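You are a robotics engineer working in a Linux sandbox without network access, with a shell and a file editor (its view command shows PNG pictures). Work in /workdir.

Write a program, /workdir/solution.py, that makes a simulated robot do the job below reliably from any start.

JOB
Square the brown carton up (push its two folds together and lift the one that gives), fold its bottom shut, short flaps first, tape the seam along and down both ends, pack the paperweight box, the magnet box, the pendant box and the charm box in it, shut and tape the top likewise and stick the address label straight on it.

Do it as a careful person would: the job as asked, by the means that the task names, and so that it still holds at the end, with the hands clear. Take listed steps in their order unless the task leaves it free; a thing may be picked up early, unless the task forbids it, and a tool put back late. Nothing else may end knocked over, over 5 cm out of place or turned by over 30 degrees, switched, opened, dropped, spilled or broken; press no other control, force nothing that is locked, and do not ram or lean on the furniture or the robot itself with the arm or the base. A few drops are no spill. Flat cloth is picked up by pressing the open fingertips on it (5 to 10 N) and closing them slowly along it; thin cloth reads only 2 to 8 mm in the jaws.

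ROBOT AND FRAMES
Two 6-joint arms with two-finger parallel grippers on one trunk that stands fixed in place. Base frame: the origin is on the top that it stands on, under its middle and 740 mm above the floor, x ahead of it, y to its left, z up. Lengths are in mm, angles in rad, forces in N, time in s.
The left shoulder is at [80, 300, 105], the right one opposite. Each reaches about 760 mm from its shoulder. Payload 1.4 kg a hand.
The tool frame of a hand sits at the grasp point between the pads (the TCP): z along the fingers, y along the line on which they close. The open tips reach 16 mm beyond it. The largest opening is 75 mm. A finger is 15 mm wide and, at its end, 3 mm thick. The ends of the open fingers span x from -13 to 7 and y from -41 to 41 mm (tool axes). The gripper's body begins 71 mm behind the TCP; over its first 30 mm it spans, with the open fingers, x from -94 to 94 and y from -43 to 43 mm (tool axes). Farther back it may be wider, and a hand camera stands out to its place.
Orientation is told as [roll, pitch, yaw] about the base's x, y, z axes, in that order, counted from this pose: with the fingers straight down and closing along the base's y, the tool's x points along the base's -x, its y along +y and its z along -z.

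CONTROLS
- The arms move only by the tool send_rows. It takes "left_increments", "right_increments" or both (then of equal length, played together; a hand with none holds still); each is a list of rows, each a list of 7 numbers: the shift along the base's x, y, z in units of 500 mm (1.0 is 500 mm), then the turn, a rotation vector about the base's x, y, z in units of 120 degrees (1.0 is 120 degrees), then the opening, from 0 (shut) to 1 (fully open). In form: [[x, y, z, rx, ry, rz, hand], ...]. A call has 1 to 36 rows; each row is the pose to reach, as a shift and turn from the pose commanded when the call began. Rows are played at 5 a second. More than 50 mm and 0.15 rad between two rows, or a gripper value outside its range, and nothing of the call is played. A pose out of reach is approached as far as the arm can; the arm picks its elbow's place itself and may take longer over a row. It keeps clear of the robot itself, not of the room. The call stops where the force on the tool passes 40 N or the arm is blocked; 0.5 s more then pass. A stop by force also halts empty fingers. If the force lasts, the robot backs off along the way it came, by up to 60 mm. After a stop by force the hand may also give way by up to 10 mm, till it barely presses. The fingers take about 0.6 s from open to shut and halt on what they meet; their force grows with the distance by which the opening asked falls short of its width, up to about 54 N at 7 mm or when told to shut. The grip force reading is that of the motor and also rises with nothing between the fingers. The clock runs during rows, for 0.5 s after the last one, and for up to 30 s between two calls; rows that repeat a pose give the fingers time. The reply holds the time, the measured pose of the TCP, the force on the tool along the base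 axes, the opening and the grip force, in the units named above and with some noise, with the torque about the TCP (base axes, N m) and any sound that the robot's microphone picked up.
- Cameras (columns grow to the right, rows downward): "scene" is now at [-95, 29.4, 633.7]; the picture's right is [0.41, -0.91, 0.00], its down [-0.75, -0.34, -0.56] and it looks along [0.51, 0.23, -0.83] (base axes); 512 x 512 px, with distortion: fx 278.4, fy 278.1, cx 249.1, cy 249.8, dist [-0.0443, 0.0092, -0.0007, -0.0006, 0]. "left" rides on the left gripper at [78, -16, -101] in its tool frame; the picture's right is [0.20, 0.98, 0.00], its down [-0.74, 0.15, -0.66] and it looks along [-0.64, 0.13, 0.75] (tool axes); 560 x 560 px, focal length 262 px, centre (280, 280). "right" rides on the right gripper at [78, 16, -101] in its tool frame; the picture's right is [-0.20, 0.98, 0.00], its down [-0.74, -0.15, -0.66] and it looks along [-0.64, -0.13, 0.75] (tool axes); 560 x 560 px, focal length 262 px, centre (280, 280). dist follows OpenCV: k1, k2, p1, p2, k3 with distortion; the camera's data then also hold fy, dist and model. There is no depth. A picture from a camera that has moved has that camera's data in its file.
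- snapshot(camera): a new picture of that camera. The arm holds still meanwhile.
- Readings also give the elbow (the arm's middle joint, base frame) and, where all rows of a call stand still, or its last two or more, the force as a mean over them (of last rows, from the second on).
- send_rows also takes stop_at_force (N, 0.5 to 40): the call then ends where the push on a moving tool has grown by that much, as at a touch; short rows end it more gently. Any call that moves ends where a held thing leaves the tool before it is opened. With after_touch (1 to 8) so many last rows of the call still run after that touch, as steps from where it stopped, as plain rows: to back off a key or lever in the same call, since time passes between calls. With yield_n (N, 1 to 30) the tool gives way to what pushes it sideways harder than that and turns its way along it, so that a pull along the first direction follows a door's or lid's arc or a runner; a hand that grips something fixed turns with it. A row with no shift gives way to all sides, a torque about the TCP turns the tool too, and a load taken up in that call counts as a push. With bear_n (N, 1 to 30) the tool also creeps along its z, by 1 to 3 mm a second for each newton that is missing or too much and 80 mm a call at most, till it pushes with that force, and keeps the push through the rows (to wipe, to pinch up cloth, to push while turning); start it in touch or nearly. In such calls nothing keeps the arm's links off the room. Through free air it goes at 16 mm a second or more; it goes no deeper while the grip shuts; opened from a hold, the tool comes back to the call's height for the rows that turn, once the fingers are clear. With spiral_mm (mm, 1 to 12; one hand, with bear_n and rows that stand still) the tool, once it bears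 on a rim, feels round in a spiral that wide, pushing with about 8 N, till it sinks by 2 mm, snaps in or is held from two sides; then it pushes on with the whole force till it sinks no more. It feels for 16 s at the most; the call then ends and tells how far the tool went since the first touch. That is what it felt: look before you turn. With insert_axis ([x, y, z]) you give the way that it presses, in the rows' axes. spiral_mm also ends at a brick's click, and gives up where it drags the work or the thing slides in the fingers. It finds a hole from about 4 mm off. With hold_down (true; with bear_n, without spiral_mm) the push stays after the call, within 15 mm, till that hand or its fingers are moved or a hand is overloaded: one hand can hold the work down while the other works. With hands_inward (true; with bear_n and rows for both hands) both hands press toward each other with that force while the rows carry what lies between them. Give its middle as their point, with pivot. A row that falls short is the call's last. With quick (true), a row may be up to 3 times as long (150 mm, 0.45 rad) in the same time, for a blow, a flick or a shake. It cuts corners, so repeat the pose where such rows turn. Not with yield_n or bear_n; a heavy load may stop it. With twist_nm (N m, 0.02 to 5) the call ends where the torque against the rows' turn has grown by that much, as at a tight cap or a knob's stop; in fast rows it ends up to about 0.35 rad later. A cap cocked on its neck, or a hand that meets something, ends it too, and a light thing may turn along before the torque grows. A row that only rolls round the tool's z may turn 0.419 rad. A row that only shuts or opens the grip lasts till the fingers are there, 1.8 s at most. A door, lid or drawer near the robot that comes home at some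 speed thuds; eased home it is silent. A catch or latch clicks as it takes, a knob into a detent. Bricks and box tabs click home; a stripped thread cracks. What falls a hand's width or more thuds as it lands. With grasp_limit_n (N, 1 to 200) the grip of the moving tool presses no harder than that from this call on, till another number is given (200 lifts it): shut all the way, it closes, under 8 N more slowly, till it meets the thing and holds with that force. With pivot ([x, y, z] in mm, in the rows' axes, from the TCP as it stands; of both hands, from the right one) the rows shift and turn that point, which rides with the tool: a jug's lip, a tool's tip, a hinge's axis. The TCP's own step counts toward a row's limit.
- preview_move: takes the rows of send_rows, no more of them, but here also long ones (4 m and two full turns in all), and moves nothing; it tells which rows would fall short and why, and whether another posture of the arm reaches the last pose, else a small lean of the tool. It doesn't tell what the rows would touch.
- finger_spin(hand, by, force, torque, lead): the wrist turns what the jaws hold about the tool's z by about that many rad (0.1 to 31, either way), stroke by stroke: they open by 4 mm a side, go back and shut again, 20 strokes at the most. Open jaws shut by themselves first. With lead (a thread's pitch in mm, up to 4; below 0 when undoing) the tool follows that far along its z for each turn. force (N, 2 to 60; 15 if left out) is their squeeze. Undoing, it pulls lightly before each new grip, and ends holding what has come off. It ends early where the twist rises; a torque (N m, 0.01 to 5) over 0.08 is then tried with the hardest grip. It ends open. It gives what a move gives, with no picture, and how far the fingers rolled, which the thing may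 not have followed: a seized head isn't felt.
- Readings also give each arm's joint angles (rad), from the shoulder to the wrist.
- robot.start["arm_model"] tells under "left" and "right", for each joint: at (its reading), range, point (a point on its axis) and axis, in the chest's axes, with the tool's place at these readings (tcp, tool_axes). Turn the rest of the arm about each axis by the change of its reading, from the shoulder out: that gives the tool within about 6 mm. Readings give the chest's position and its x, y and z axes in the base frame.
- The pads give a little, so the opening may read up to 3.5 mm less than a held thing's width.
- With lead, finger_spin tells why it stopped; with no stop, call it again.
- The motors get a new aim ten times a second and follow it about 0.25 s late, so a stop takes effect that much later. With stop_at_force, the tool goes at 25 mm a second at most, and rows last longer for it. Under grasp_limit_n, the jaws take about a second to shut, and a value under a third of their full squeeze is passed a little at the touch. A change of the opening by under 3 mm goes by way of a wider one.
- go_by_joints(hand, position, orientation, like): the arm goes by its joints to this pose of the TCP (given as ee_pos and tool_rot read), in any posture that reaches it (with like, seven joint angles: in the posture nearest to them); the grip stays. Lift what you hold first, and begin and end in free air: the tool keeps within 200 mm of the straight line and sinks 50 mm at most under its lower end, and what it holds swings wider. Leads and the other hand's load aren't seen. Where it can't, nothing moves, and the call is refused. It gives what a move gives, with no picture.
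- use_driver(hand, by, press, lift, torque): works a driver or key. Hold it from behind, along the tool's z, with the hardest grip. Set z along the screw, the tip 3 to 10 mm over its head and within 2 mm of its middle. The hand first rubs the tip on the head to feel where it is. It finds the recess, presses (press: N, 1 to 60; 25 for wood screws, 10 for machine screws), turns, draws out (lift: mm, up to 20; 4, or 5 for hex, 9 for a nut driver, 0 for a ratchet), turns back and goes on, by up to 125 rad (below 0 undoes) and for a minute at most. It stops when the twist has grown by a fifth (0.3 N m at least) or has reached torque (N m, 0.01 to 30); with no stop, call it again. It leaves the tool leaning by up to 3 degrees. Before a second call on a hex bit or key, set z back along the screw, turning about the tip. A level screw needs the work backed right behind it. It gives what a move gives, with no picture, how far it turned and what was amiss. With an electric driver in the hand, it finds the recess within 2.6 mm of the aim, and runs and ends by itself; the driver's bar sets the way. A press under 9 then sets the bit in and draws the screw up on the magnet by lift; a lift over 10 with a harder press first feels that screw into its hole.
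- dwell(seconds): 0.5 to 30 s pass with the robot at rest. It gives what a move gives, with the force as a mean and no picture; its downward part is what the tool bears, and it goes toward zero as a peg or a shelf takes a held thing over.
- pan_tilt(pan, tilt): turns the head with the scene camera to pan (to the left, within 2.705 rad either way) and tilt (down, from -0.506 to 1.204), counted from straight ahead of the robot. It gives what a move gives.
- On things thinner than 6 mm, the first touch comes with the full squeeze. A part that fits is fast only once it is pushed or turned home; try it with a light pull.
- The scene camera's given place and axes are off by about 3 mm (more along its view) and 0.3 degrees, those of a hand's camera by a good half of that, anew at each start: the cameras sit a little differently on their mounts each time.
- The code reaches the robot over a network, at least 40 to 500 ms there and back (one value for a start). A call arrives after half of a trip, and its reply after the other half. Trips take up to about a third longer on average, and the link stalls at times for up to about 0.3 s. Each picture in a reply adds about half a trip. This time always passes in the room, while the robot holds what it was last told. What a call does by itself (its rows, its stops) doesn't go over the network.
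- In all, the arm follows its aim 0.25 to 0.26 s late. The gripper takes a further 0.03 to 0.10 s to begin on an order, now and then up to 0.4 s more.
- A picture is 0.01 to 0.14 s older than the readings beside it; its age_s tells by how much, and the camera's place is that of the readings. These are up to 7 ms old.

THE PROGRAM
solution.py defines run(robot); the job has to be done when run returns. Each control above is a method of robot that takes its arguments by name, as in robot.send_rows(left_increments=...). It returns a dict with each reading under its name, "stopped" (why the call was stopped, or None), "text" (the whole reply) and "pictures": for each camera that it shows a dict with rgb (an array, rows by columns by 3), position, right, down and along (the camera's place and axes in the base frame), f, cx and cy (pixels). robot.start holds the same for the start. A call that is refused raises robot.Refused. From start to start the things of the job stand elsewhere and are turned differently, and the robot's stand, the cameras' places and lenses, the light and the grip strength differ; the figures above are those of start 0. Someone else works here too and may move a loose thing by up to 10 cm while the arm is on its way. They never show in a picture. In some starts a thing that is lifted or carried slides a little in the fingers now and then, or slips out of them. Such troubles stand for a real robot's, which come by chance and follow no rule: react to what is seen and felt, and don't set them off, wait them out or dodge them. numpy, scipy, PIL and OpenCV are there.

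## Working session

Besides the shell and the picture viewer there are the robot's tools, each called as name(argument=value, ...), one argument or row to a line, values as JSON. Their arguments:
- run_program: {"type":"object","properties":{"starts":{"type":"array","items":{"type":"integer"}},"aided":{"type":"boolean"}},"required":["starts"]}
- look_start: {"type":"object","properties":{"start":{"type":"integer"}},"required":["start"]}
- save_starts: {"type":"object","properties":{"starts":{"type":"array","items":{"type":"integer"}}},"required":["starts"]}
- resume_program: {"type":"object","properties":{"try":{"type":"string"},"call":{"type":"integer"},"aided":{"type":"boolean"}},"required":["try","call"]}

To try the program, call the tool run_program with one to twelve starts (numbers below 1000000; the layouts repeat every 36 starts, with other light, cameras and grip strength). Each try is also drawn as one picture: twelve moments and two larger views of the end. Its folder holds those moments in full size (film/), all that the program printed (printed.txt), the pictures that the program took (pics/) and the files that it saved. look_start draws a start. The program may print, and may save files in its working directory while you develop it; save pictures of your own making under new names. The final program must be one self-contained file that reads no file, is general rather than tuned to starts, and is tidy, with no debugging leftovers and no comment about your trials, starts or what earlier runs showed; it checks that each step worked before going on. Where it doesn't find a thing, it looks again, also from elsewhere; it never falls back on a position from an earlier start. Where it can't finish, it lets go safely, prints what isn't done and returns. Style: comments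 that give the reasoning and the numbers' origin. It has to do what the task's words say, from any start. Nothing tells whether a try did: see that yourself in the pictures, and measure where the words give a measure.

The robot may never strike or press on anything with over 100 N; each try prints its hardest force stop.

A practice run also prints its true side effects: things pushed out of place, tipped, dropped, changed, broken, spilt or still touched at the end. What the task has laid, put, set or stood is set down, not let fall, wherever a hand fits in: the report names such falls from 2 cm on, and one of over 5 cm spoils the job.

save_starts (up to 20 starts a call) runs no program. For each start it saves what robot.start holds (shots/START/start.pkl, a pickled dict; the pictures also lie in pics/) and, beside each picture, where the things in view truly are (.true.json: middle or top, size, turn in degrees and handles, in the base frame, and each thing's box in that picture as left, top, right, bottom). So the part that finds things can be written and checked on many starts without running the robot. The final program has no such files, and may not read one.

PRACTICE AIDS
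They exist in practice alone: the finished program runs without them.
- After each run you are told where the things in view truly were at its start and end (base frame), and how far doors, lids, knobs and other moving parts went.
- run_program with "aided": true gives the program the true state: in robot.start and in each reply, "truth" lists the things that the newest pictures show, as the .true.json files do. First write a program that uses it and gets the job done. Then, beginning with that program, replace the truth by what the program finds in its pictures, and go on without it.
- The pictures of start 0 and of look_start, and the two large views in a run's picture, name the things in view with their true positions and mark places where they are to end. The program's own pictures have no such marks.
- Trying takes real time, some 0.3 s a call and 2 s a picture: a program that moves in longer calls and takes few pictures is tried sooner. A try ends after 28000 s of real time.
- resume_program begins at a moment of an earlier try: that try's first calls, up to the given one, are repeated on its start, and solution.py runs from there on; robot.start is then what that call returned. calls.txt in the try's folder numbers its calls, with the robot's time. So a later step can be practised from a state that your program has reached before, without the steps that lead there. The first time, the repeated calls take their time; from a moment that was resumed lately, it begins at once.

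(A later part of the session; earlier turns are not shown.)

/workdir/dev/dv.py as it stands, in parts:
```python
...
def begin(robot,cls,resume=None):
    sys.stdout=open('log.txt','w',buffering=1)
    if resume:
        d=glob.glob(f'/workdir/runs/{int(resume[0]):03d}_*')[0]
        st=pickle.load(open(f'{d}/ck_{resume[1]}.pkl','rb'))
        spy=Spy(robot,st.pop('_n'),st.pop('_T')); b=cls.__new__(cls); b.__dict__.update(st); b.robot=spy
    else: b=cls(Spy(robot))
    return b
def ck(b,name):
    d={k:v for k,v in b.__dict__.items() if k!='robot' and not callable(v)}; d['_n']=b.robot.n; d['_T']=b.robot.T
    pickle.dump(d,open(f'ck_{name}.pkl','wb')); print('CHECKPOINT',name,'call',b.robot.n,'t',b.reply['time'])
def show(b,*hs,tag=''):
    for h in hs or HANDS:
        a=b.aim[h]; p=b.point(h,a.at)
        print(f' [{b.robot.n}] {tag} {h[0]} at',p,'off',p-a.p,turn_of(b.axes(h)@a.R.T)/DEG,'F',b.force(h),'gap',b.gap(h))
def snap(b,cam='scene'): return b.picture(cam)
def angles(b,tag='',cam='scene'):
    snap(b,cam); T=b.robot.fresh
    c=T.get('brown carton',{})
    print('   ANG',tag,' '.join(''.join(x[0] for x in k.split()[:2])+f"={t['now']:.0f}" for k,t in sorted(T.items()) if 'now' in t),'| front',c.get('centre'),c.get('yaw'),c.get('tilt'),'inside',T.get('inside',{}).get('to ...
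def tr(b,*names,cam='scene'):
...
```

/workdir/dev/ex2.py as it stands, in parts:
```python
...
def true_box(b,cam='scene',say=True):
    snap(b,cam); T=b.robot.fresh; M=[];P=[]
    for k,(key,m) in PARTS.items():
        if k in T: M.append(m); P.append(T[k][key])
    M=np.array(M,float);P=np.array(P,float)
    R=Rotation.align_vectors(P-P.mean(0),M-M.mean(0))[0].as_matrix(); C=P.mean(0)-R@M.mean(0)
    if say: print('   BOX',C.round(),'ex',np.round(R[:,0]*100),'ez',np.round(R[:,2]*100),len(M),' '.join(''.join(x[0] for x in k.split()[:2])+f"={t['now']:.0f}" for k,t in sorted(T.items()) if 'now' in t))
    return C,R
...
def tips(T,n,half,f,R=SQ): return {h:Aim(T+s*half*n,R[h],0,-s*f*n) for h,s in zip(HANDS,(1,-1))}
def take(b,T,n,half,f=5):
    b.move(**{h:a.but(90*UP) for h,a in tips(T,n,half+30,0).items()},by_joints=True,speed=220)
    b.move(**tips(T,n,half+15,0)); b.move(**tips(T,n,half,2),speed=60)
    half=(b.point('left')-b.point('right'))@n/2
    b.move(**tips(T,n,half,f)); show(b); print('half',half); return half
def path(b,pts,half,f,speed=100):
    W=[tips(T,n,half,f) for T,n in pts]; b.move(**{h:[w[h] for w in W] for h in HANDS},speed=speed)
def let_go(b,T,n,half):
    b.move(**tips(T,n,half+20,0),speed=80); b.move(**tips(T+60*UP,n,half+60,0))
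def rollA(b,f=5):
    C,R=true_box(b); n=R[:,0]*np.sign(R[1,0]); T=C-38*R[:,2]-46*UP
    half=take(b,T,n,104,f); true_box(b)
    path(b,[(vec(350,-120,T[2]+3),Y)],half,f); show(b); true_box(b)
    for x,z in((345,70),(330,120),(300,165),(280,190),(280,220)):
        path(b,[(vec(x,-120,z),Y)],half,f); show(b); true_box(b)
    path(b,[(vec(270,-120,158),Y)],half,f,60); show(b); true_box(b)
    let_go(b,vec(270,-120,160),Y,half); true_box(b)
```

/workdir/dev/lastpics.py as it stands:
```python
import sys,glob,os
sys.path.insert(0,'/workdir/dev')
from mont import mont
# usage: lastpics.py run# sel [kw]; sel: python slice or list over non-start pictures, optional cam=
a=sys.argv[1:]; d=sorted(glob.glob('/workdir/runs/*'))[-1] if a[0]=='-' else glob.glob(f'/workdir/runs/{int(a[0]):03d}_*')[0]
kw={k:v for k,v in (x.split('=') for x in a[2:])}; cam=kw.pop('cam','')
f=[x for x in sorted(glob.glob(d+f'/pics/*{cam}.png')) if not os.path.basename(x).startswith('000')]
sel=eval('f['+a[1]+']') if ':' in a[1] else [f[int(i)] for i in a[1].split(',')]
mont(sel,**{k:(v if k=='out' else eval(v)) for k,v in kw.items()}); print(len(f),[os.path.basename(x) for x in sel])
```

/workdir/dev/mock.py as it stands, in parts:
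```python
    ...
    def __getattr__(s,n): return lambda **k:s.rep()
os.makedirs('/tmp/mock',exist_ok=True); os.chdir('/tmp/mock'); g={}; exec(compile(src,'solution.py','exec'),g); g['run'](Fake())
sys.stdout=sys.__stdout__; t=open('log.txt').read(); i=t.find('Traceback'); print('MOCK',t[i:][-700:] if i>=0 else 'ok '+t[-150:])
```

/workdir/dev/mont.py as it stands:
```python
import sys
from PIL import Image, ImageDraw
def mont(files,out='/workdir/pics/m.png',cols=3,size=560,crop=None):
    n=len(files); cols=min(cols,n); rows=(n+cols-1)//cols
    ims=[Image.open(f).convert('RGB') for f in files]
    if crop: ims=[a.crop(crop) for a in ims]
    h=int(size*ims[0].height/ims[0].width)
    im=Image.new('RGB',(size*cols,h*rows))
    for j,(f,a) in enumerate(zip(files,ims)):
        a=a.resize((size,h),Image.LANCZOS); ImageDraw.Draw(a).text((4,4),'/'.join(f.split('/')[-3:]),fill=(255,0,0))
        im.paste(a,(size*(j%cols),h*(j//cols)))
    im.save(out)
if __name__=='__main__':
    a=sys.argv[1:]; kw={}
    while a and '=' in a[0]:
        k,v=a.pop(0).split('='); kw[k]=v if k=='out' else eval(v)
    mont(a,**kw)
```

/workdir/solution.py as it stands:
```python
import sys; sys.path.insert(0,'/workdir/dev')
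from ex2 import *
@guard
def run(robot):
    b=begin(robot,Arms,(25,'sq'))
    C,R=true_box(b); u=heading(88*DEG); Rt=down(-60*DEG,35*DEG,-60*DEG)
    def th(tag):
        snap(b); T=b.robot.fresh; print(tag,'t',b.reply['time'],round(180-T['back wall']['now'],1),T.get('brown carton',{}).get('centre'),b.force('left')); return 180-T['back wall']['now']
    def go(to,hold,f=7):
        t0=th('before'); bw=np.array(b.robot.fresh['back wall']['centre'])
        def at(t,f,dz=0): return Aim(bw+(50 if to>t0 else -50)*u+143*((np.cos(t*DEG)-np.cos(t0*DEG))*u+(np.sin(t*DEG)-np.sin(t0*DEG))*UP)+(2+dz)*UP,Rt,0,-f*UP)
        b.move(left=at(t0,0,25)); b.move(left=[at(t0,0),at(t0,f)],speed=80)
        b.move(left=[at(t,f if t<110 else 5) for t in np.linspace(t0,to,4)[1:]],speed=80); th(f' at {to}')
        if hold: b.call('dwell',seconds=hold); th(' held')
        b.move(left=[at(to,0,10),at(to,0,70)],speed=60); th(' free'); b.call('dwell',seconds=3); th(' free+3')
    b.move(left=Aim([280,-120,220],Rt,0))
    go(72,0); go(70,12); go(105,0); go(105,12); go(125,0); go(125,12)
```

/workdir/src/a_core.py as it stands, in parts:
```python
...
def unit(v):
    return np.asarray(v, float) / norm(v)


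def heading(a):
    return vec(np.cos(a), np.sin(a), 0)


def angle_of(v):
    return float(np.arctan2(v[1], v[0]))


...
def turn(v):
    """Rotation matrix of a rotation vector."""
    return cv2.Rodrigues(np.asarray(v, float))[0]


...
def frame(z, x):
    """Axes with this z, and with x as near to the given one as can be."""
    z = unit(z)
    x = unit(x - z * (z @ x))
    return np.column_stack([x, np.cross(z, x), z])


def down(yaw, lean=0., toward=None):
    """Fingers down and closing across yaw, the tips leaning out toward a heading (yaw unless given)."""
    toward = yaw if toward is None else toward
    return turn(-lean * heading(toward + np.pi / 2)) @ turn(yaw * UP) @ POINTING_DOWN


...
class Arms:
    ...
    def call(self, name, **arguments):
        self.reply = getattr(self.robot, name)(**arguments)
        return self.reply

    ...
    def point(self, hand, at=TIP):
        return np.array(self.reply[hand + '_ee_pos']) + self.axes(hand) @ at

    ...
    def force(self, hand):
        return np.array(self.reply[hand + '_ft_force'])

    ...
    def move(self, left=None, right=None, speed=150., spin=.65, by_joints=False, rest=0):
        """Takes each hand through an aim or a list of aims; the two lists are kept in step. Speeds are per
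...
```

```bash
cd /workdir && sed -i 's/Rt=down(-60\*DEG,35\*DEG,-60\*DEG)/Rt=down(25*DEG,50*DEG,-68*DEG)/' solution.py; python3 dev/mock.py
```

```text
MOCK ok 6  0.6]
 free t 145.70000000000002 83.9 [294.0, -199.0, 2.0] [ 2.3 -1.6  0.6]
 free+3 t 145.70000000000002 83.9 [294.0, -199.0, 2.0] [ 2.3 -1.6  0.6]
```

resume_program(
  try="025_start13",
  call=58,
  aided=true,
)

```text
start 13: the program ran to its end; ended at 179 s after 45 calls; force stops 0; side effects: order carton back is still touched; order carton left is still touched; picture: runs/030_start13/film.png
truly, at the start (base frame, mm): brown carton middle [247.0, -187.0, 2.0], turned 98.0 degrees; paperweight box middle [182.0, -502.0, 28.0], turned -129.0 degrees; brown carton inside top [292.0, -181.0, 74.0], turned 98.0 degrees; magnet box middle [115.0, -576.0, 28.0], turned -137.0 degrees; pendant box middle [257.0, -568.0, 28.0], turned -134.0 degrees; charm box middle [190.0, -643.0, 28.0], turned -126.0 degrees; address label middle [277.0, 312.0, 75.0], turned 121.0 degrees; brown carton left bottom flap middle [333.0, -205.0, 8.0], turned to 0.0 degrees (shut 90.0, open 0.0); label feeder middle [254.0, 299.0, 38.0], turned 121.0 degrees; brown carton front bottom flap middle [333.0, -175.0, 2.0], turned to 0.0 degrees (shut 90.0, open 0.0); brown carton left wall middle [252.0, -217.0, 8.0], turned to 2.0 degrees (shut 90.0, open 0.0); brown carton left top flap middle [170.0, -229.0, 8.0], turned to 0.0 degrees (shut 90.0, open 0.0); brown carton front top flap middle [162.0, -199.0, 2.0], turned to 0.0 degrees (shut 90.0, open 0.0); red tape gun middle [208.0, 115.0, 29.0], turned -175.0 degrees; brown carton back bottom flap middle [313.0, -37.0, 11.0], turned to 0.0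 degrees (shut 90.0, open 0.0); brown carton back wall middle [228.0, -49.0, 11.0], turned to 178.0 degrees (shut 90.0, open 0.0)
truly, at the end (base frame, mm): brown carton middle [266.0, -381.0, 23.0], turned 76.0 degrees; paperweight box middle [173.0, -519.0, 28.0], turned -123.0 degrees; brown carton inside top [313.0, -377.0, 93.0], turned 76.0 degrees; magnet box middle [114.0, -599.0, 28.0], turned -131.0 degrees; pendant box middle [254.0, -579.0, 28.0], turned -128.0 degrees; charm box middle [195.0, -659.0, 28.0], turned -120.0 degrees; address label middle [277.0, 312.0, 75.0], turned 121.0 degrees; brown carton left wall middle [259.0, -409.0, 58.0], turned to 20.5 degrees (shut 90.0, open 0.0); brown carton left bottom flap middle [339.0, -429.0, 58.0], turned to 0.0 degrees (shut 90.0, open 0.0); brown carton right wall middle [308.0, -219.0, 12.0], turned to 20.5 degrees (shut 90.0, open 0.0); brown carton back wall middle [301.0, -246.0, 47.0], turned to 159.5 degrees (shut 90.0, open 0.0); brown carton right top flap middle [228.0, -198.0, 12.0], turned to 0.0 degrees (shut 90.0, open 0.0); brown carton back top flap middle [217.0, -225.0, 47.0], turned to 0.0 degrees (shut 90.0, open 0.0); brown carton left top flap middle [180.0, -388.0, 59.0], turned to -0.7 degrees (shut 90.0, open 0.0); brown carton right bottom flap middle [388.0, -239.0, 12.0], turned to 0.0 degrees (shut 90.0, open 0.0); brown carton back bottom flap middle [385.0, -268.0, 47.0], turned to 0.0 degrees (shut 90.0, open 0.0)
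truly, parts that move: brown carton left bottom flap turns from 90 (shut) to 0 (open) degrees: 0 at the start, 0 to 0 on the way, 0 at the end; brown carton front bottom flap turns from 90 (shut) to 0 (open) degrees: 0 at the start, 0 to 0 on the way, 0 at the end; brown carton left wall turns from 90 (shut) to 0 (open) degrees: 2 at the start, 2 to 83.9 on the way, 20.5 at the end; brown carton left top flap turns from 90 (shut) to 0 (open) degrees: 0 at the start, -0.8 to 1 on the way, -0.7 at the end; brown carton front top flap turns from 90 (shut) to 0 (open) degrees: 0 at the start, 0 to 0.2 on the way, 0.2 at the end; brown carton back bottom flap turns from 90 (shut) to 0 (open) degrees: 0 at the start, 0 to 0 on the way, 0 at the end; brown carton back wall turns from 90 (shut) to 0 (open) degrees: 178 at the start, 96.1 to 178 on the way, 159.5 at the end; brown carton right wall turns from 90 (shut) to 0 (open) degrees: 83.9 at the start, 20.5 to 83.9 on the way, 20.5 at the end
```

```bash
cd /workdir && dev/log 220
```

```text
/workdir/runs/030_start13 20:04
   BOX [ 294. -190.   74.] ex [  -3. -100.    3.] ez [-100.    3.    0.] 10 bb=0 bt=0 bw=96 lb=0 lt=1 lw=84 rb=0 rt=0 rw=84
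before t 93.0 83.9 [294.0, -199.0, 2.0] [-1.3  2.8  0.3]
 at 72 t 98.6 73.9 [294.0, -199.0, 2.0] [ 2.4 -2.7  7.6]
 free t 102.2 66.4 [294.0, -199.0, 2.0] [ 1.3  1.1 -2.3]
 free+3 t 106.3 66.4 [294.0, -199.0, 2.0] [ 1.1  0.7 -1.5]
before t 106.3 66.4 [294.0, -199.0, 2.0] [ 1.1  0.7 -1.5]
 at 70 t 112.1 40.3 [292.0, -210.0, 2.0] [-1.8  3.1 -0.2]
 held t 125.1 40.5 [292.0, -211.0, 2.0] [-1.1  1.7  0.1]
 free t 128.6 56.9 [292.0, -211.0, 2.0] [-1.1  0.  -1.6]
 free+3 t 132.8 56.9 [292.0, -211.0, 2.0] [ 0.3 -0.6 -0.4]
before t 132.8 56.9 [292.0, -211.0, 2.0] [ 0.3 -0.6 -0.4]
 at 105 t 139.2 37.8 [280.0, -311.0, 2.0] [-3.   5.7 -0.5]
 free t 142.9 56.3 [280.0, -312.0, 2.0] [-0.3  2.8 -3.1]
 free+3 t 146.9 56.3 [280.0, -312.0, 2.0] [ 0.   0.  -1.7]
before t 146.9 56.3 [280.0, -312.0, 2.0] [ 0.   0.  -1.7]
 at 105 t 153.5 32.3 [263.0, -382.0, 3.0] [0.4 3.3 0.4]
 held t 166.6 32.3 [263.0, -383.0, 3.0] [-0.4  4.2  1.3]
 free t 170.5 32.4 [263.0, -382.0, 3.0] [-3.   7.  -4.4]
 free+3 t 174.5 32.4 [263.0, -382.0, 3.0] [-2.6  4.6 -1.9]
before t 174.5 32.4 [263.0, -382.0, 3.0] [-2.6  4.6 -1.9]
Traceback (most recent call last):
  File "/workdir/dev/dv.py", line 44, in g
    try: f(robot)
         ~^^^^^^^
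  File "solution.py", line 17, in run
    go(72,0); go(70,12); go(105,0); go(105,12); go(125,0); go(125,12)
                                                ~~^^^^^^^
  File "solution.py", line 13, in go
    b.move(left=[at(t,f if t<110 else 5) for t in np.linspace(t0,to,4)[1:]],speed=80); th(f' at {to}')
    ~~~~~~^^^^^^^^^^^^^^^^^^^^^^^^^^^^^^^^^^^^^^^^^^^^^^^^^^^^^^^^^^^^^^^^^^^^^^^^^^^
  File "/workdir/src/a_core.py", line 188, in move
    part = {h: [self.between(h, self.aim[h], last[h], ends[h], (k + 1) / count, by_joints)
                ~~~~~~~~~~~~^^^^^^^^^^^^^^^^^^^^^^^^^^^^^^^^^^^^^^^^^^^^^^^^^^^^^^^^^^^^^^
  File "/workdir/src/a_core.py", line 176, in between
    return self.command(hand, Aim(p0 + t * (end.p - p0), R, None, start.push + t * (end.push - start.push), end.at))
           ~~~~~~~~~~~~^^^^^^^^^^^^^^^^^^^^^^^^^^^^^^^^^^^^^^^^^^^^^^^^^^^^^^^^^^^^^^^^^^^^^^^^^^^^^^^^^^^^^^^^^^^^^
  File "/workdir/src/a_core.py", line 165, in command
    raise Trouble(f'the {hand} hand cannot reach {aim.p.round()} {q.round(2)}')
dv.Trouble: the left hand cannot reach [ 294. -422.  124.] [-1.2  1.2  0.2  0.8 -0.  -1.6]
```

```bash
cd /workdir
ls pics; ls runs | head -40; ls runs/00[1-4]*/pics | head -60
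```

```text
m.png
m0.png
m1.png
m2.png
s0.png
003_start0
004_start13
005_start13
006_start13
007_start13
008_start13
009_start13
010_start13
011_start13
012_start13
013_start13
014_start13
015_start13
016_start13
017_start13
018_start13
019_start13
020_start13
021_start13
022_start13
023_start13
024_start13
025_start13
026_start13
027_start13
028_start13
029_start13
030_start13
runs/003_start0/pics:
000_left.json
000_left.png
000_right.json
000_right.png
000_scene.json
000_scene.png
003_left.json
003_left.png
005_left.json
005_left.png
008_left.json
008_left.png
010_left.json
010_left.png
012_left.json
012_left.png
015_left.json
015_left.png
017_left.json
017_left.png
019_scene.json
019_scene.png
021_scene.json
021_scene.png

runs/004_start13/pics:
000_left.json
000_left.png
000_right.json
000_right.png
000_scene.json
000_scene.png
004_right.json
004_right.png
007_right.json
007_right.png
009_right.json
009_right.png
011_right.json
011_right.png
015_left.json
015_left.png
017_left.json
017_left.png
019_left.json
019_left.png
023_scene.json
023_scene.png
```

```bash
cd /workdir && python3 dev/mont.py size=500 cols=4 runs/003_start0/pics/019_scene.png runs/003_start0/pics/021_scene.png runs/004_start13/pics/023_scene.png pics/m0.png
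```

```text
(no output)
```

View /workdir/pics/m.png

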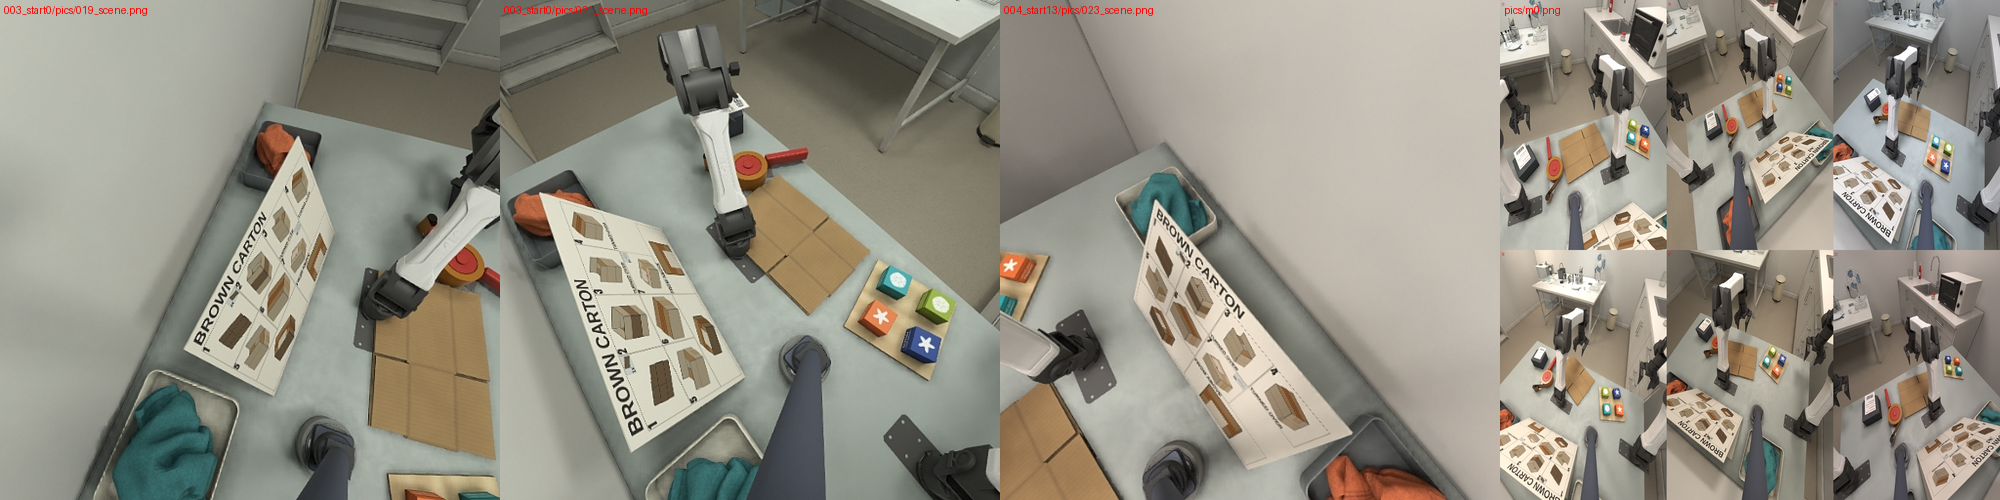

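```bash
cd /workdir && ls runs/00[34]*/pics/*left.png runs/004*/pics/*right.png; python3 dev/mont.py size=330 cols=6 runs/003_start0/pics/0[01]*_left.png runs/004*/pics/01*left.png
```

```text
runs/003_start0/pics/000_left.png
runs/003_start0/pics/003_left.png
runs/003_start0/pics/005_left.png
runs/003_start0/pics/008_left.png
runs/003_start0/pics/010_left.png
runs/003_start0/pics/012_left.png
runs/003_start0/pics/015_left.png
runs/003_start0/pics/017_left.png
runs/004_start13/pics/000_left.png
runs/004_start13/pics/000_right.png
runs/004_start13/pics/004_right.png
runs/004_start13/pics/007_right.png
runs/004_start13/pics/009_right.png
runs/004_start13/pics/011_right.png
runs/004_start13/pics/015_left.png
runs/004_start13/pics/017_left.png
runs/004_start13/pics/019_left.png
```

View /workdir/pics/m.png

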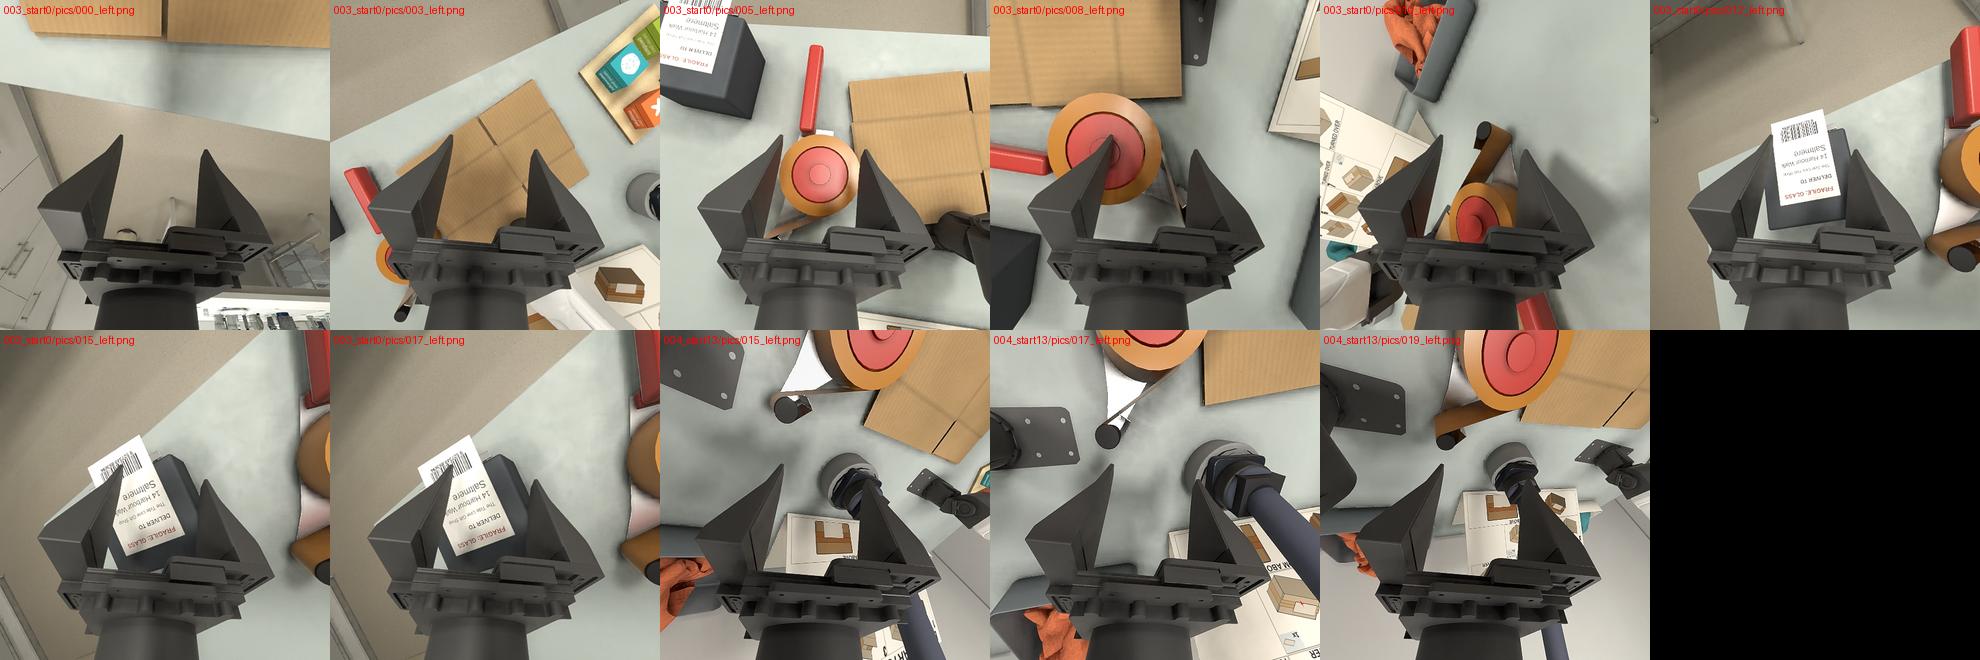

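```bash
cd /workdir && python3 - <<'EOF'
import re
s=open('dev/ex2.py').read()
s=s[:s.index('def let_go')]+'''def let_go(b,T,n,half):
    b.move(**tips(T,n,half+30,0),speed=80)
def rollA(b,f=7):
    C,R=true_box(b); n=R[:,0]*np.sign(R[1,0]); T=C-36*R[:,2]-30*UP
    half=take(b,T,n,104,f); true_box(b)
    def rep():
        show(b); C,R=true_box(b); print('    tips in box',[((b.point(h)-C)@R).round() for h in HANDS])
    path(b,[(vec(350,-120,T[2]+3),Y)],half,f); rep()
    for x,z in((350,100),(340,140),(325,160),(310,175),(310,210)):
        path(b,[(vec(x,-120,z),Y)],half,f); rep()
    path(b,[(vec(310,-120,152),Y)],half,f,60); rep()
    let_go(b,vec(310,-120,156),Y,half); true_box(b)
'''
open('dev/ex2.py','w').write(s)
EOF
cat > solution.py <<'EOF'
import sys; sys.path.insert(0,'/workdir/dev')
from ex2 import *
@guard
def run(robot):
    b=begin(robot,Arms,(25,'sq'))
    rollA(b); ck(b,'stand')
EOF
python3 dev/mock.py
```

```text
MOCK ok .   75.] ex [  -1. -100.    2.] ez [-100.    1.    1.] 12 bb=0 bt=0 bw=96 fb=0 ft=0 lb=0 lt=1 lw=100 rb=0 rt=0 rw=84
CHECKPOINT stand call 80 t 107.9
```

resume_program(
  try="025_start13",
  call=58,
  aided=true,
)

```text
start 13: the program ran to its end; ended at 111 s after 22 calls; force stops 0; side effects: none; picture: runs/031_start13/film.png
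truly, at the start (base frame, mm): brown carton middle [247.0, -187.0, 2.0], turned 98.0 degrees; paperweight box middle [182.0, -502.0, 28.0], turned -129.0 degrees; brown carton inside top [292.0, -181.0, 74.0], turned 98.0 degrees; magnet box middle [115.0, -576.0, 28.0], turned -137.0 degrees; pendant box middle [257.0, -568.0, 28.0], turned -134.0 degrees; charm box middle [190.0, -643.0, 28.0], turned -126.0 degrees; address label middle [277.0, 312.0, 75.0], turned 121.0 degrees; brown carton left bottom flap middle [333.0, -205.0, 8.0], turned to 0.0 degrees (shut 90.0, open 0.0); label feeder middle [254.0, 299.0, 38.0], turned 121.0 degrees; brown carton front bottom flap middle [333.0, -175.0, 2.0], turned to 0.0 degrees (shut 90.0, open 0.0); brown carton left wall middle [252.0, -217.0, 8.0], turned to 2.0 degrees (shut 90.0, open 0.0); brown carton left top flap middle [170.0, -229.0, 8.0], turned to 0.0 degrees (shut 90.0, open 0.0); brown carton front top flap middle [162.0, -199.0, 2.0], turned to 0.0 degrees (shut 90.0, open 0.0); red tape gun middle [208.0, 115.0, 29.0], turned -175.0 degrees; brown carton back bottom flap middle [313.0, -37.0, 11.0], turned to 0.0 degrees (shut 90.0, open 0.0); brown carton back wall middle [228.0, -49.0, 11.0], turned to 178.0 degrees (shut 90.0, open 0.0)
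truly, at the end (base frame, mm): brown carton middle [255.0, -131.0, 134.0], turned 102.0 degrees; address label middle [277.0, 312.0, 75.0], turned 121.0 degrees; brown carton right top flap middle [308.0, 13.0, 69.0], turned to 0.1 degrees (shut 90.0, open 0.0); brown carton left wall middle [271.0, -203.0, 67.0], turned to 66.4 degrees (shut 90.0, open 0.0); brown carton right wall middle [228.0, -4.0, 68.0], turned to 66.4 degrees (shut 90.0, open 0.0); brown carton left top flap middle [351.0, -185.0, 67.0], turned to 1.0 degrees (shut 90.0, open 0.0); brown carton front top flap middle [339.0, -112.0, 134.0], turned to 0.4 degrees (shut 90.0, open 0.0); brown carton left bottom flap middle [190.0, -220.0, 67.0], turned to 0.2 degrees (shut 90.0, open 0.0); brown carton front bottom flap middle [171.0, -149.0, 133.0], turned to 1.2 degrees (shut 90.0, open 0.0); brown carton back top flap middle [328.0, -58.0, 2.0], turned to 1.1 degrees (shut 90.0, open 0.0); brown carton right bottom flap middle [147.0, -22.0, 69.0], turned to 0.3 degrees (shut 90.0, open 0.0); brown carton back wall middle [243.0, -76.0, 2.0], turned to 113.6 degrees (shut 90.0, open 0.0); brown carton back bottom flap middle [159.0, -94.0, 3.0], turned to 1.2 degrees (shut 90.0, open 0.0); label feeder middle [254.0, 299.0, 38.0], turned 121.0 degrees; goods board middle [186.0, -572.0, 4.0], turned -132.0 degrees
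truly, parts that move: brown carton left bottom flap turns from 90 (shut) to 0 (open) degrees: 0 at the start, 0 to 0.2 on the way, 0.2 at the end; brown carton front bottom flap turns from 90 (shut) to 0 (open) degrees: 0 at the start, 0 to 1.2 on the way, 1.2 at the end; brown carton left wall turns from 90 (shut) to 0 (open) degrees: 2 at the start, 2 to 83.9 on the way, 66.4 at the end; brown carton left top flap turns from 90 (shut) to 0 (open) degrees: 0 at the start, 0 to 1 on the way, 1 at the end; brown carton front top flap turns from 90 (shut) to 0 (open) degrees: 0 at the start, 0 to 0.4 on the way, 0.4 at the end; brown carton back bottom flap turns from 90 (shut) to 0 (open) degrees: 0 at the start, 0 to 1.2 on the way, 1.2 at the end; brown carton back wall turns from 90 (shut) to 0 (open) degrees: 178 at the start, 96.1 to 178 on the way, 113.6 at the end; brown carton right wall turns from 90 (shut) to 0 (open) degrees: 83.9 at the start, 50.4 to 83.9 on the way, 66.4 at the end
```

```bash
cd /workdir && dev/log 160
```

```text
/workdir/runs/031_start13 20:10
   BOX [ 294. -190.   74.] ex [  -3. -100.    3.] ez [-100.    3.    0.] 10 bb=0 bt=0 bw=96 lb=0 lt=1 lw=84 rb=0 rt=0 rw=84
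 [63]  l at [329.9 -92.   47.3] off [-4.2 -5.7  6.7] [-1.6 -0.6 -0.9] F [ 0.4  4.1 -1.3] gap 0.0
 [63]  r at [ 323.4 -292.6   48.4] off [-3.4  4.4  2. ] [1.3 1.2 0.1] F [ 0.6 -1.6 -0.2] gap 0.1
half 105.45045039854878
   BOX [ 294. -178.   92.] ex [  -4. -100.   -5.] ez [-100.    4.   -2.] 11 bb=0 bt=0 bw=117 ft=0 lb=0 lt=1 lw=63 rb=0 rt=0 rw=63
 [65]  l at [356.9 -26.6  55.9] off [  6.9 -12.    9.4] [-2.5 -1.8 -0.1] F [ 0.9  3.5 -1.3] gap 0.0
 [65]  r at [ 343.1 -218.8   47.5] off [-6.9  6.7  1. ] [2.3 1.5 0.9] F [ 1.3 -7.6 -0.4] gap 0.1
   BOX [ 318. -102.   96.] ex [  -7. -100.   -6.] ez [-100.    7.   -3.] 11 bb=0 bt=0 bw=125 ft=0 lb=0 lt=1 lw=55 rb=0 rt=0 rw=55
    tips in box [array([-76., -45., -32.]), array([117., -43., -31.])]
 [67]  l at [349.4 -24.3 101.9] off [-0.6 -9.8  1.9] [-2.4 -0.6 -0.8] F [-0.3  2.6 -2.9] gap 0.0
 [67]  r at [ 341.1 -215.5   98.2] off [-8.9  9.9 -1.8] [2.5 2.  1.2] F [-0.3 -1.4 -2.6] gap 0.1
   BOX [301. -97. 131.] ex [  -5. -100.   -4.] ez [-92.   6. -39.] 11 bb=0 bt=0 bw=127 ft=0 lb=0 lt=1 lw=53 rb=0 rt=0 rw=53
    tips in box [array([-74., -47., -29.]), array([117., -44., -31.])]
 [69]  l at [335.7 -26.6 140.1] off [ -4.3 -12.    0.1] [-2.3 -0.2 -2.2] F [ 0.1  1.9 -2.7] gap 0.0
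 [69]  r at [ 331.  -213.2  140.3] off [-9.  12.3  0.3] [3.3 2.7 1.4] F [-0.5 -0.3 -2. ] gap 0.1
   BOX [277. -99. 152.] ex [  -4. -100.   -3.] ez [-67.   5. -74.] 12 bb=0 bt=0 bw=130 fb=1 ft=0 lb=0 lt=1 lw=50 rb=0 rt=0 rw=50
    tips in box [array([-75., -51., -27.]), array([112., -49., -32.])]
 [71]  l at [321.  -27.4 162.9] off [ -4.  -12.9   2.9] [-3.  -0.3 -2.5] F [ 0.4  1.3 -2.3] gap 0.0
 [71]  r at [ 315.7 -211.8  162.6] off [-9.3 13.7  2.6] [4.  2.7 1.8] F [-0.4  1.1 -2.7] gap 0.1
   BOX [ 270. -101.  128.] ex [   0. -100.   -3.] ez [   7.    3. -100.] 11 bb=-0 bt=-0 bw=128 fb=1 ft=0 lb=0 lw=52 rb=0 rt=0 rw=52
    tips in box [array([-74., -53., -29.]), array([110., -48., -36.])]
 [73]  l at [307.4 -28.3 180.7] off [ -2.6 -13.8   5.7] [-3.2 -0.4 -2.5] F [ 2.   2.3 -0.9] gap 0.0
 [73]  r at [ 300.6 -212.5  176.5] off [-9.4 12.9  1.5] [3.6 2.6 1.8] F [ 0.5 -0.9 -1.2] gap 0.1
   BOX [ 268. -100.  136.] ex [   4. -100.   -6.] ez [ 32.   7. -95.] 12 bb=-0 bt=-0 bw=128 fb=1 ft=0 lb=0 lt=1 lw=52 rb=0 rt=0 rw=52
    tips in box [array([-73., -53., -25.]), array([111., -42., -36.])]
 [75]  l at [307.6 -28.7 216.2] off [ -2.4 -14.1   6.2] [-3.4 -0.6 -2.5] F [-0.8  2.3 -3.2] gap 0.0
 [75]  r at [ 300.  -213.1  213.3] off [-10.   12.3   3.3] [3.4 2.1 1.7] F [-2.6  2.1 -3.3] gap 0.1
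   BOX [299. -89. 133.] ex [ 13. -99.  -9.] ez [ 69.  16. -71.] 12 bb=-0 bt=2 bw=113 fb=1 ft=0 lb=0 lt=1 lw=67 rb=0 rt=0 rw=67
    tips in box [array([-66., -67., -43.]), array([115., -54., -76.])]
 [77]  l at [309.1 -33.7 172.7] off [ -0.9 -19.1  20.7] [-4.6 -1.8 -2.6] F [ 2.  -0.3  2.3] gap 0.0
 [77]  r at [ 300.2 -211.1  161.3] off [-9.8 14.3  9.3] [4.3 2.1 1.9] F [ 1.  -2.4  2.1] gap 0.1
   BOX [ 249. -103.   66.] ex [ 21. -97. -16.] ez [98. 21. -2.] 11 bb=1 bt=1 bw=114 fb=1 ft=0 lb=0 lw=66 rb=0 rt=0 rw=66
    tips in box [array([-71., -98.,  71.]), array([ 100., -112.,   25.])]
   BOX [ 249. -103.   66.] ex [ 21. -97. -16.] ez [98. 21. -2.] 11 bb=1 bt=1 bw=114 fb=1 ft=0 lb=0 lw=66 rb=0 rt=0 rw=66
CHECKPOINT stand call 80 t 110.2
```

```bash
cd /workdir && python3 dev/lastpics.py - 1,2,3,5 size=560 cols=2 "crop=(150,150,400,350)"
```

```text
11 ['077_scene.png', '083_scene.png', '085_scene.png', '089_scene.png']
```

View /workdir/pics/m.png

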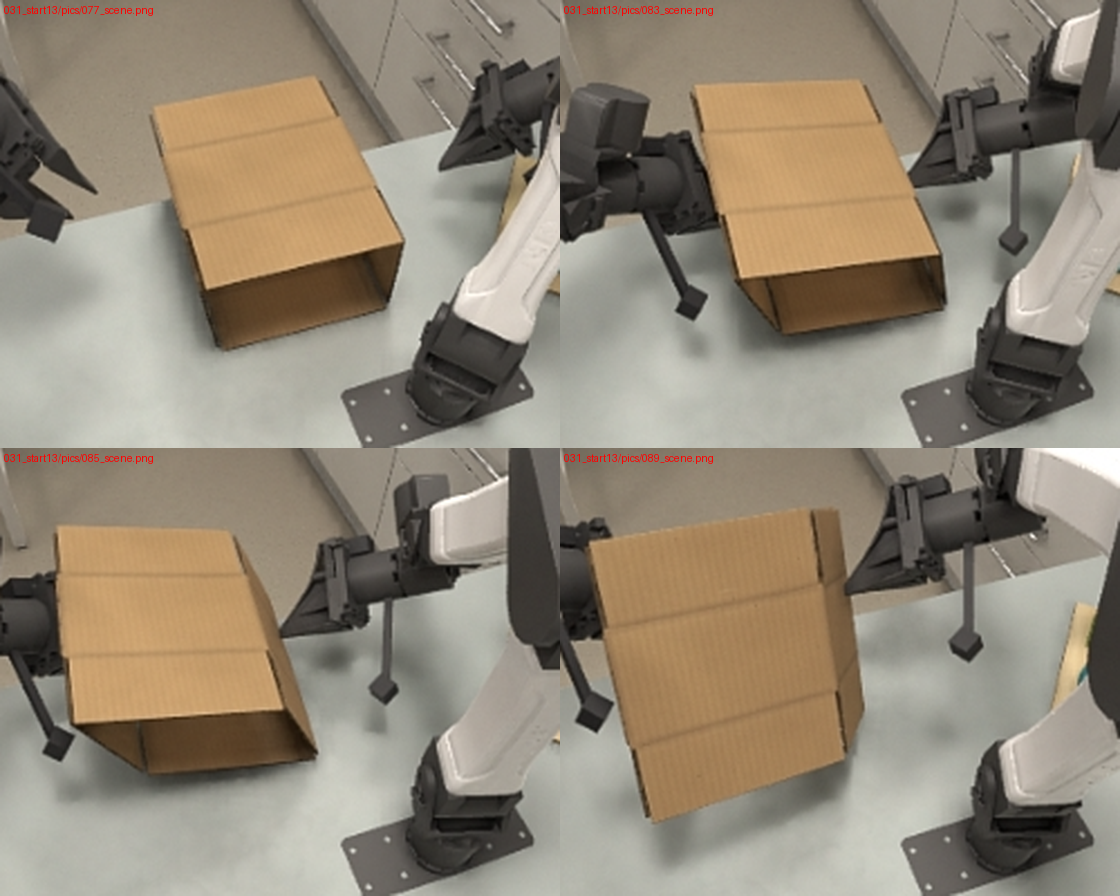

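```bash
cd /workdir && cat > dev/ex2.py <<'EOF'
from ex1 import *
from geo import *
def true_box(b,cam='scene',say=True):
    """centre, axes: ex right wall -> left wall, ey front -> back, ez toward top flaps"""
    snap(b,cam); T=b.robot.fresh; M=[];P=[]
    th=[T[k]['now'] if k!='back wall' else 180-T[k]['now'] for k in('left wall','right wall','back wall') if k in T][0]*DEG
    s=71.5*vec(-np.cos(th),np.sin(th),0)
    PARTS={'brown carton':('centre',-s),'back wall':('centre',s),'left wall':('centre',101.5*X),'right wall':('centre',-101.5*X)}
    for e,z in(('top',UP),('bottom',-UP)):
        PARTS.update({f'front {e} flap':('pivot',-s+50*z),f'back {e} flap':('pivot',s+50*z),f'left {e} flap':('pivot',101.5*X+47*z),f'right {e} flap':('pivot',-101.5*X+47*z)})
    for k,(key,m) in PARTS.items():
        if k in T: M.append(m); P.append(T[k][key])
    M=np.array(M,float);P=np.array(P,float)
    R=Rotation.align_vectors(P-P.mean(0),M-M.mean(0))[0].as_matrix(); C=P.mean(0)-R@M.mean(0)
    if say: print('   BOX',C.round(),'ex',np.round(R[:,0]*100),'ez',np.round(R[:,2]*100),'th',round(th/DEG),' '.join(''.join(x[0] for x in k.split()[:2])+f"={t['now']:.0f}" for k,t in sorted(T.items()) if 'flap' in k and abs(t['now'])>2))
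    return C,R
SQ={'left':down(-10*DEG,50*DEG,-70*DEG),'right':down(0,60*DEG,60*DEG)}
def tips(T,n,half,f,R=SQ): return {h:Aim(T+s*half*n,R[h],0,-s*f*n) for h,s in zip(HANDS,(1,-1))}
def take(b,T,n,half,f=5):
    b.move(**{h:a.but(90*UP) for h,a in tips(T,n,half+30,0).items()},by_joints=True,speed=220)
    b.move(**tips(T,n,half+15,0)); b.move(**tips(T,n,half,2),speed=60)
    half=(b.point('left')-b.point('right'))@n/2
    b.move(**tips(T,n,half,f)); show(b); print('half',half); return half
def path(b,pts,half,f,speed=100):
    W=[tips(T,n,half,f) for T,n in pts]; b.move(**{h:[w[h] for w in W] for h in HANDS},speed=speed)
def let_go(b,T,n,half):
    b.move(**tips(T,n,half+30,0),speed=80)
def rep(b):
    C,R=true_box(b); print('    tips in box',*[((b.point(h)-C)@R).round() for h in HANDS],'F',*[b.force(h) for h in HANDS])
def rollA(b,f=6,bias=18):
    C,R=true_box(b); n=unit(R[:,0]*np.sign(R[1,0])*207+bias*UP); T=C-36*R[:,2]-28*UP
    half=take(b,T,n,104,f); rep(b)
    def N(rho): return unit(207*Y+bias*(turn(-rho*DEG*Y)@UP))
    path(b,[(vec(350,-120,T[2]+3),N(0))],half,f); rep(b)
    for x,z,rho in((350,100,22),(340,140,48),(325,160,80),(315,166,90)):
        path(b,[(vec(x,-120,z),N(rho))],half,f); rep(b)
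    path(b,[(vec(315,-120,152),N(90))],half,f,60); rep(b)
    let_go(b,vec(315,-120,156),N(90),half); true_box(b)
EOF
python3 dev/mock.py
```

```text
MOCK ok F [ 2.3 -1.6  0.6] [-1.1  1.4 -0.2]
   BOX [ 294. -187.   75.] ex [  -1. -100.    7.] ez [-100.    1.    0.] th 100 
CHECKPOINT stand call 78 t 105.7
```

resume_program(
  try="025_start13",
  call=58,
  aided=true,
)

```text
start 13: the program ran to its end; ended at 109 s after 20 calls; force stops 0; side effects: none; picture: runs/032_start13/film.png
truly, at the start (base frame, mm): brown carton middle [247.0, -187.0, 2.0], turned 98.0 degrees; paperweight box middle [182.0, -502.0, 28.0], turned -129.0 degrees; brown carton inside top [292.0, -181.0, 74.0], turned 98.0 degrees; magnet box middle [115.0, -576.0, 28.0], turned -137.0 degrees; pendant box middle [257.0, -568.0, 28.0], turned -134.0 degrees; charm box middle [190.0, -643.0, 28.0], turned -126.0 degrees; address label middle [277.0, 312.0, 75.0], turned 121.0 degrees; brown carton left bottom flap middle [333.0, -205.0, 8.0], turned to 0.0 degrees (shut 90.0, open 0.0); label feeder middle [254.0, 299.0, 38.0], turned 121.0 degrees; brown carton front bottom flap middle [333.0, -175.0, 2.0], turned to 0.0 degrees (shut 90.0, open 0.0); brown carton left wall middle [252.0, -217.0, 8.0], turned to 2.0 degrees (shut 90.0, open 0.0); brown carton left top flap middle [170.0, -229.0, 8.0], turned to 0.0 degrees (shut 90.0, open 0.0); brown carton front top flap middle [162.0, -199.0, 2.0], turned to 0.0 degrees (shut 90.0, open 0.0); red tape gun middle [208.0, 115.0, 29.0], turned -175.0 degrees; brown carton back bottom flap middle [313.0, -37.0, 11.0], turned to 0.0 degrees (shut 90.0, open 0.0); brown carton back wall middle [228.0,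 -49.0, 11.0], turned to 178.0 degrees (shut 90.0, open 0.0)
truly, at the end (base frame, mm): brown carton middle [333.0, -135.0, 122.0], turned 77.0 degrees; brown carton inside top [263.0, -119.0, 166.0], turned 77.0 degrees; magnet box middle [115.0, -576.0, 28.0], turned -137.0 degrees; address label middle [277.0, 312.0, 75.0], turned 121.0 degrees; brown carton right bottom flap middle [284.0, -23.0, 204.0], turned to 0.0 degrees (shut 90.0, open 0.0); brown carton right wall middle [284.0, -23.0, 122.0], turned to 92.5 degrees (shut 90.0, open 0.0); brown carton left bottom flap middle [240.0, -222.0, 204.0], turned to 0.0 degrees (shut 90.0, open 0.0); brown carton left wall middle [240.0, -222.0, 122.0], turned to 92.5 degrees (shut 90.0, open 0.0); brown carton front bottom flap middle [332.0, -135.0, 208.0], turned to 1.2 degrees (shut 90.0, open 0.0); brown carton right top flap middle [284.0, -23.0, 39.0], turned to 0.1 degrees (shut 90.0, open 0.0); brown carton left top flap middle [240.0, -221.0, 39.0], turned to 1.0 degrees (shut 90.0, open 0.0); brown carton back bottom flap middle [191.0, -110.0, 208.0], turned to -0.0 degrees (shut 90.0, open 0.0); brown carton back wall middle [191.0, -110.0, 122.0], turned to 87.5 degrees (shut 90.0, open 0.0); brown carton front top flap middle [333.0, -135.0, 35.0], turned to 0.2 degrees (shut 90.0, open 0.0); brown carton back top flap middle [191.0, -110.0, 35.0], turned to 0.1 degrees (shut 90.0, open 0.0); label feeder middle [254.0, 299.0, 38.0], turned 121.0 degrees
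truly, parts that move: brown carton left bottom flap turns from 90 (shut) to 0 (open) degrees: 0 at the start, 0 to 0 on the way, 0 at the end; brown carton front bottom flap turns from 90 (shut) to 0 (open) degrees: 0 at the start, 0 to 1.2 on the way, 1.2 at the end; brown carton left wall turns from 90 (shut) to 0 (open) degrees: 2 at the start, 2 to 114.5 on the way, 92.5 at the end; brown carton left top flap turns from 90 (shut) to 0 (open) degrees: 0 at the start, 0 to 1 on the way, 1 at the end; brown carton front top flap turns from 90 (shut) to 0 (open) degrees: 0 at the start, 0 to 0.2 on the way, 0.2 at the end; brown carton back bottom flap turns from 90 (shut) to 0 (open) degrees: 0 at the start, 0 to 0 on the way, -0 at the end; brown carton back wall turns from 90 (shut) to 0 (open) degrees: 178 at the start, 65.5 to 178 on the way, 87.5 at the end; brown carton right wall turns from 90 (shut) to 0 (open) degrees: 83.9 at the start, 83.9 to 114.5 on the way, 92.5 at the end
```

```bash
cd /workdir && dev/log 160
```

```text
/workdir/runs/032_start13 20:13
   BOX [ 294. -192.   74.] ex [  -3. -100.    0.] ez [-100.    3.    0.] th 84 
 [63]  l at [329.4 -90.7  58.3] off [-4.7 -3.5  3.9] [-1.  -0.1 -1.1] F [-1.8  6.7 -0.5] gap 0.0
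 [63]  r at [ 324.1 -293.3   38.8] off [-2.7  5.2  2. ] [1.4 1.1 0. ] F [ 0.9 -6.  -0.8] gap 0.1
half 106.08165039416231
   BOX [ 292. -200.   76.] ex [  -3. -100.   -0.] ez [-100.    3.   -3.] th 103 
    tips in box [-111.  -19.  -33.] [ 92. -38. -33.] F [-1.8  6.7 -0.5] [ 0.9 -6.  -0.8]
   BOX [ 314. -133.   78.] ex [  -2. -100.    2.] ez [-100.    2.   -6.] th 113 
    tips in box [-112.  -18.  -33.] [ 87. -39. -33.] F [2.7 2.1 0.3] [ 2.9 -6.6 -1.6]
   BOX [ 304. -130.  114.] ex [  -5. -100.    2.] ez [-92.   3. -40.] th 113 
    tips in box [-113.  -20.  -31.] [ 86. -42. -33.] F [-0.4  4.8 -1.9] [-2.1 -3.2 -2.5]
   BOX [ 294. -128.  136.] ex [ -10. -100.   -0.] ez [-65.   6. -76.] th 114 
    tips in box [-113.  -18.  -28.] [ 85. -45. -31.] F [-0.1  3.3 -1.7] [ 0.  -1.6 -3.3]
   BOX [ 275. -124.  127.] ex [-30. -95.  -6.] ez [  -0.    6. -100.] th 111 
    tips in box [-112.  -10.  -28.] [ 72. -75. -35.] F [-2.2  4.2 -2.5] [ 0.4 -1.4 -3.3]
   BOX [ 268. -126.  135.] ex [-31. -94. -11.] ez [  5.  10. -99.] th 114 
    tips in box [-112.  -10.  -28.] [ 68. -73. -35.] F [2.9 0.3 1.9] [-0.3  0.3 -2.8]
   BOX [ 266. -127.  128.] ex [-30. -95.  -7.] ez [  -1.    8. -100.] th 114 
    tips in box [-113.  -10.  -28.] [ 69. -73. -35.] F [3.1 0.8 0.4] [-0.1 -1.4  0.9]
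   BOX [ 262. -122.  122.] ex [-22. -98.  -0.] ez [   0.    0. -100.] th 92 
CHECKPOINT stand call 78 t 108.2
```

```bash
cd /workdir && cat >> dev/ex2.py <<'EOF'
def slide(b,to,z=110,f=4):
    C,R=true_box(b); n=R[:,0]*np.sign(R[1,0]); T=vec(C[0],C[1],z)
    b.move(**tips(T,n,125,0)); b.move(**tips(T,n,104,2),speed=60); half=(b.point('left')-b.point('right'))@n/2
    b.move(**tips(T,n,half,f)); path(b,[(vec(*to,z),Y)],half,f); rep(b); let_go(b,vec(*to,z),Y,half)
def shorts(b,top=135,hold=8,zh=47):
    C,R=true_box(b); n=R[:,0]*np.sign(R[1,0]); a=angle_of(n)-np.pi/2
    def at(phi,f=0,off=0,rho=48):
        W={}; p=phi*DEG
        for h,s in zip(HANDS,(1,-1)):
            out=s*np.cos(p)*n+np.sin(p)*UP; P=C+s*101.5*n+zh*UP+rho*(-s*np.sin(p)*n+np.cos(p)*UP)+(3+off)*out-(np.interp(phi,(0,90),(10,28)))*heading(a)
            inw=np.interp(phi,(0,90,135),(50,18,-3))*DEG; fw=np.interp(phi,(0,60,90,135),(35,20,8,0) if h=='right' else (0,0,0,0))*DEG
            z=unit(-UP-s*n*np.tan(inw)+heading(a)*np.tan(fw)); W[h]=Aim(P,frame(z,-heading(a)),0,-f*out)
        return W
    def go(*ws,**k): b.move(**{h:[w[h] for w in ws] for h in HANDS},**k)
    go(at(0,0,22),by_joints=True); go(at(0,0),at(20,2),at(45,2.5),speed=70); rep(b)
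    go(at(70,2.5),at(90,2.5),speed=70); rep(b); show(b)
    go(at(112,2.5),at(top,2.5),speed=70); rep(b); show(b)
    b.call('dwell',seconds=hold); rep(b)
    go(at(110),at(85),at(60),speed=60); rep(b); go(at(30,0,30)); rep(b)
EOF
cat > solution.py <<'EOF'
import sys; sys.path.insert(0,'/workdir/dev')
from ex2 import *
@guard
def run(robot):
    b=begin(robot,Arms,(32,'stand'))
    slide(b,(320,-95)); ck(b,'placed'); shorts(b); ck(b,'shorts')
EOF
python3 - <<'EOF'
s=open('/workdir/dev/mock.py').read()
s=s.replace("os.makedirs","if len(sys.argv)>1:\n    import ex2; C,a=eval(sys.argv[1]); ex2.true_box=lambda b,**k:(vec(*C),frame(-UP,heading(a*DEG)))\nos.makedirs")
open('/workdir/dev/mock.py','w').write(s)
EOF
python3 dev/mock.py "(320,-95,122),90"
```

```text
MOCK in move
    part = {h: [self.between(h, self.aim[h], last[h], ends[h], (k + 1) / count, by_joints)
                ~~~~~~~~~~~~^^^^^^^^^^^^^^^^^^^^^^^^^^^^^^^^^^^^^^^^^^^^^^^^^^^^^^^^^^^^^^
  File "/workdir/src/a_core.py", line 176, in between
    return self.command(hand, Aim(p0 + t * (end.p - p0), R, None, start.push + t * (end.push - start.push), end.at))
           ~~~~~~~~~~~~^^^^^^^^^^^^^^^^^^^^^^^^^^^^^^^^^^^^^^^^^^^^^^^^^^^^^^^^^^^^^^^^^^^^^^^^^^^^^^^^^^^^^^^^^^^^^
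  File "/workdir/src/a_core.py", line 165, in command
    raise Trouble(f'the {hand} hand cannot reach {aim.p.round()} {q.round(2)}')
dv.Trouble: the left hand cannot reach [292. -30. 137.] [-0.9  0.8  0.6  1.8 -0.  -0.9]
```

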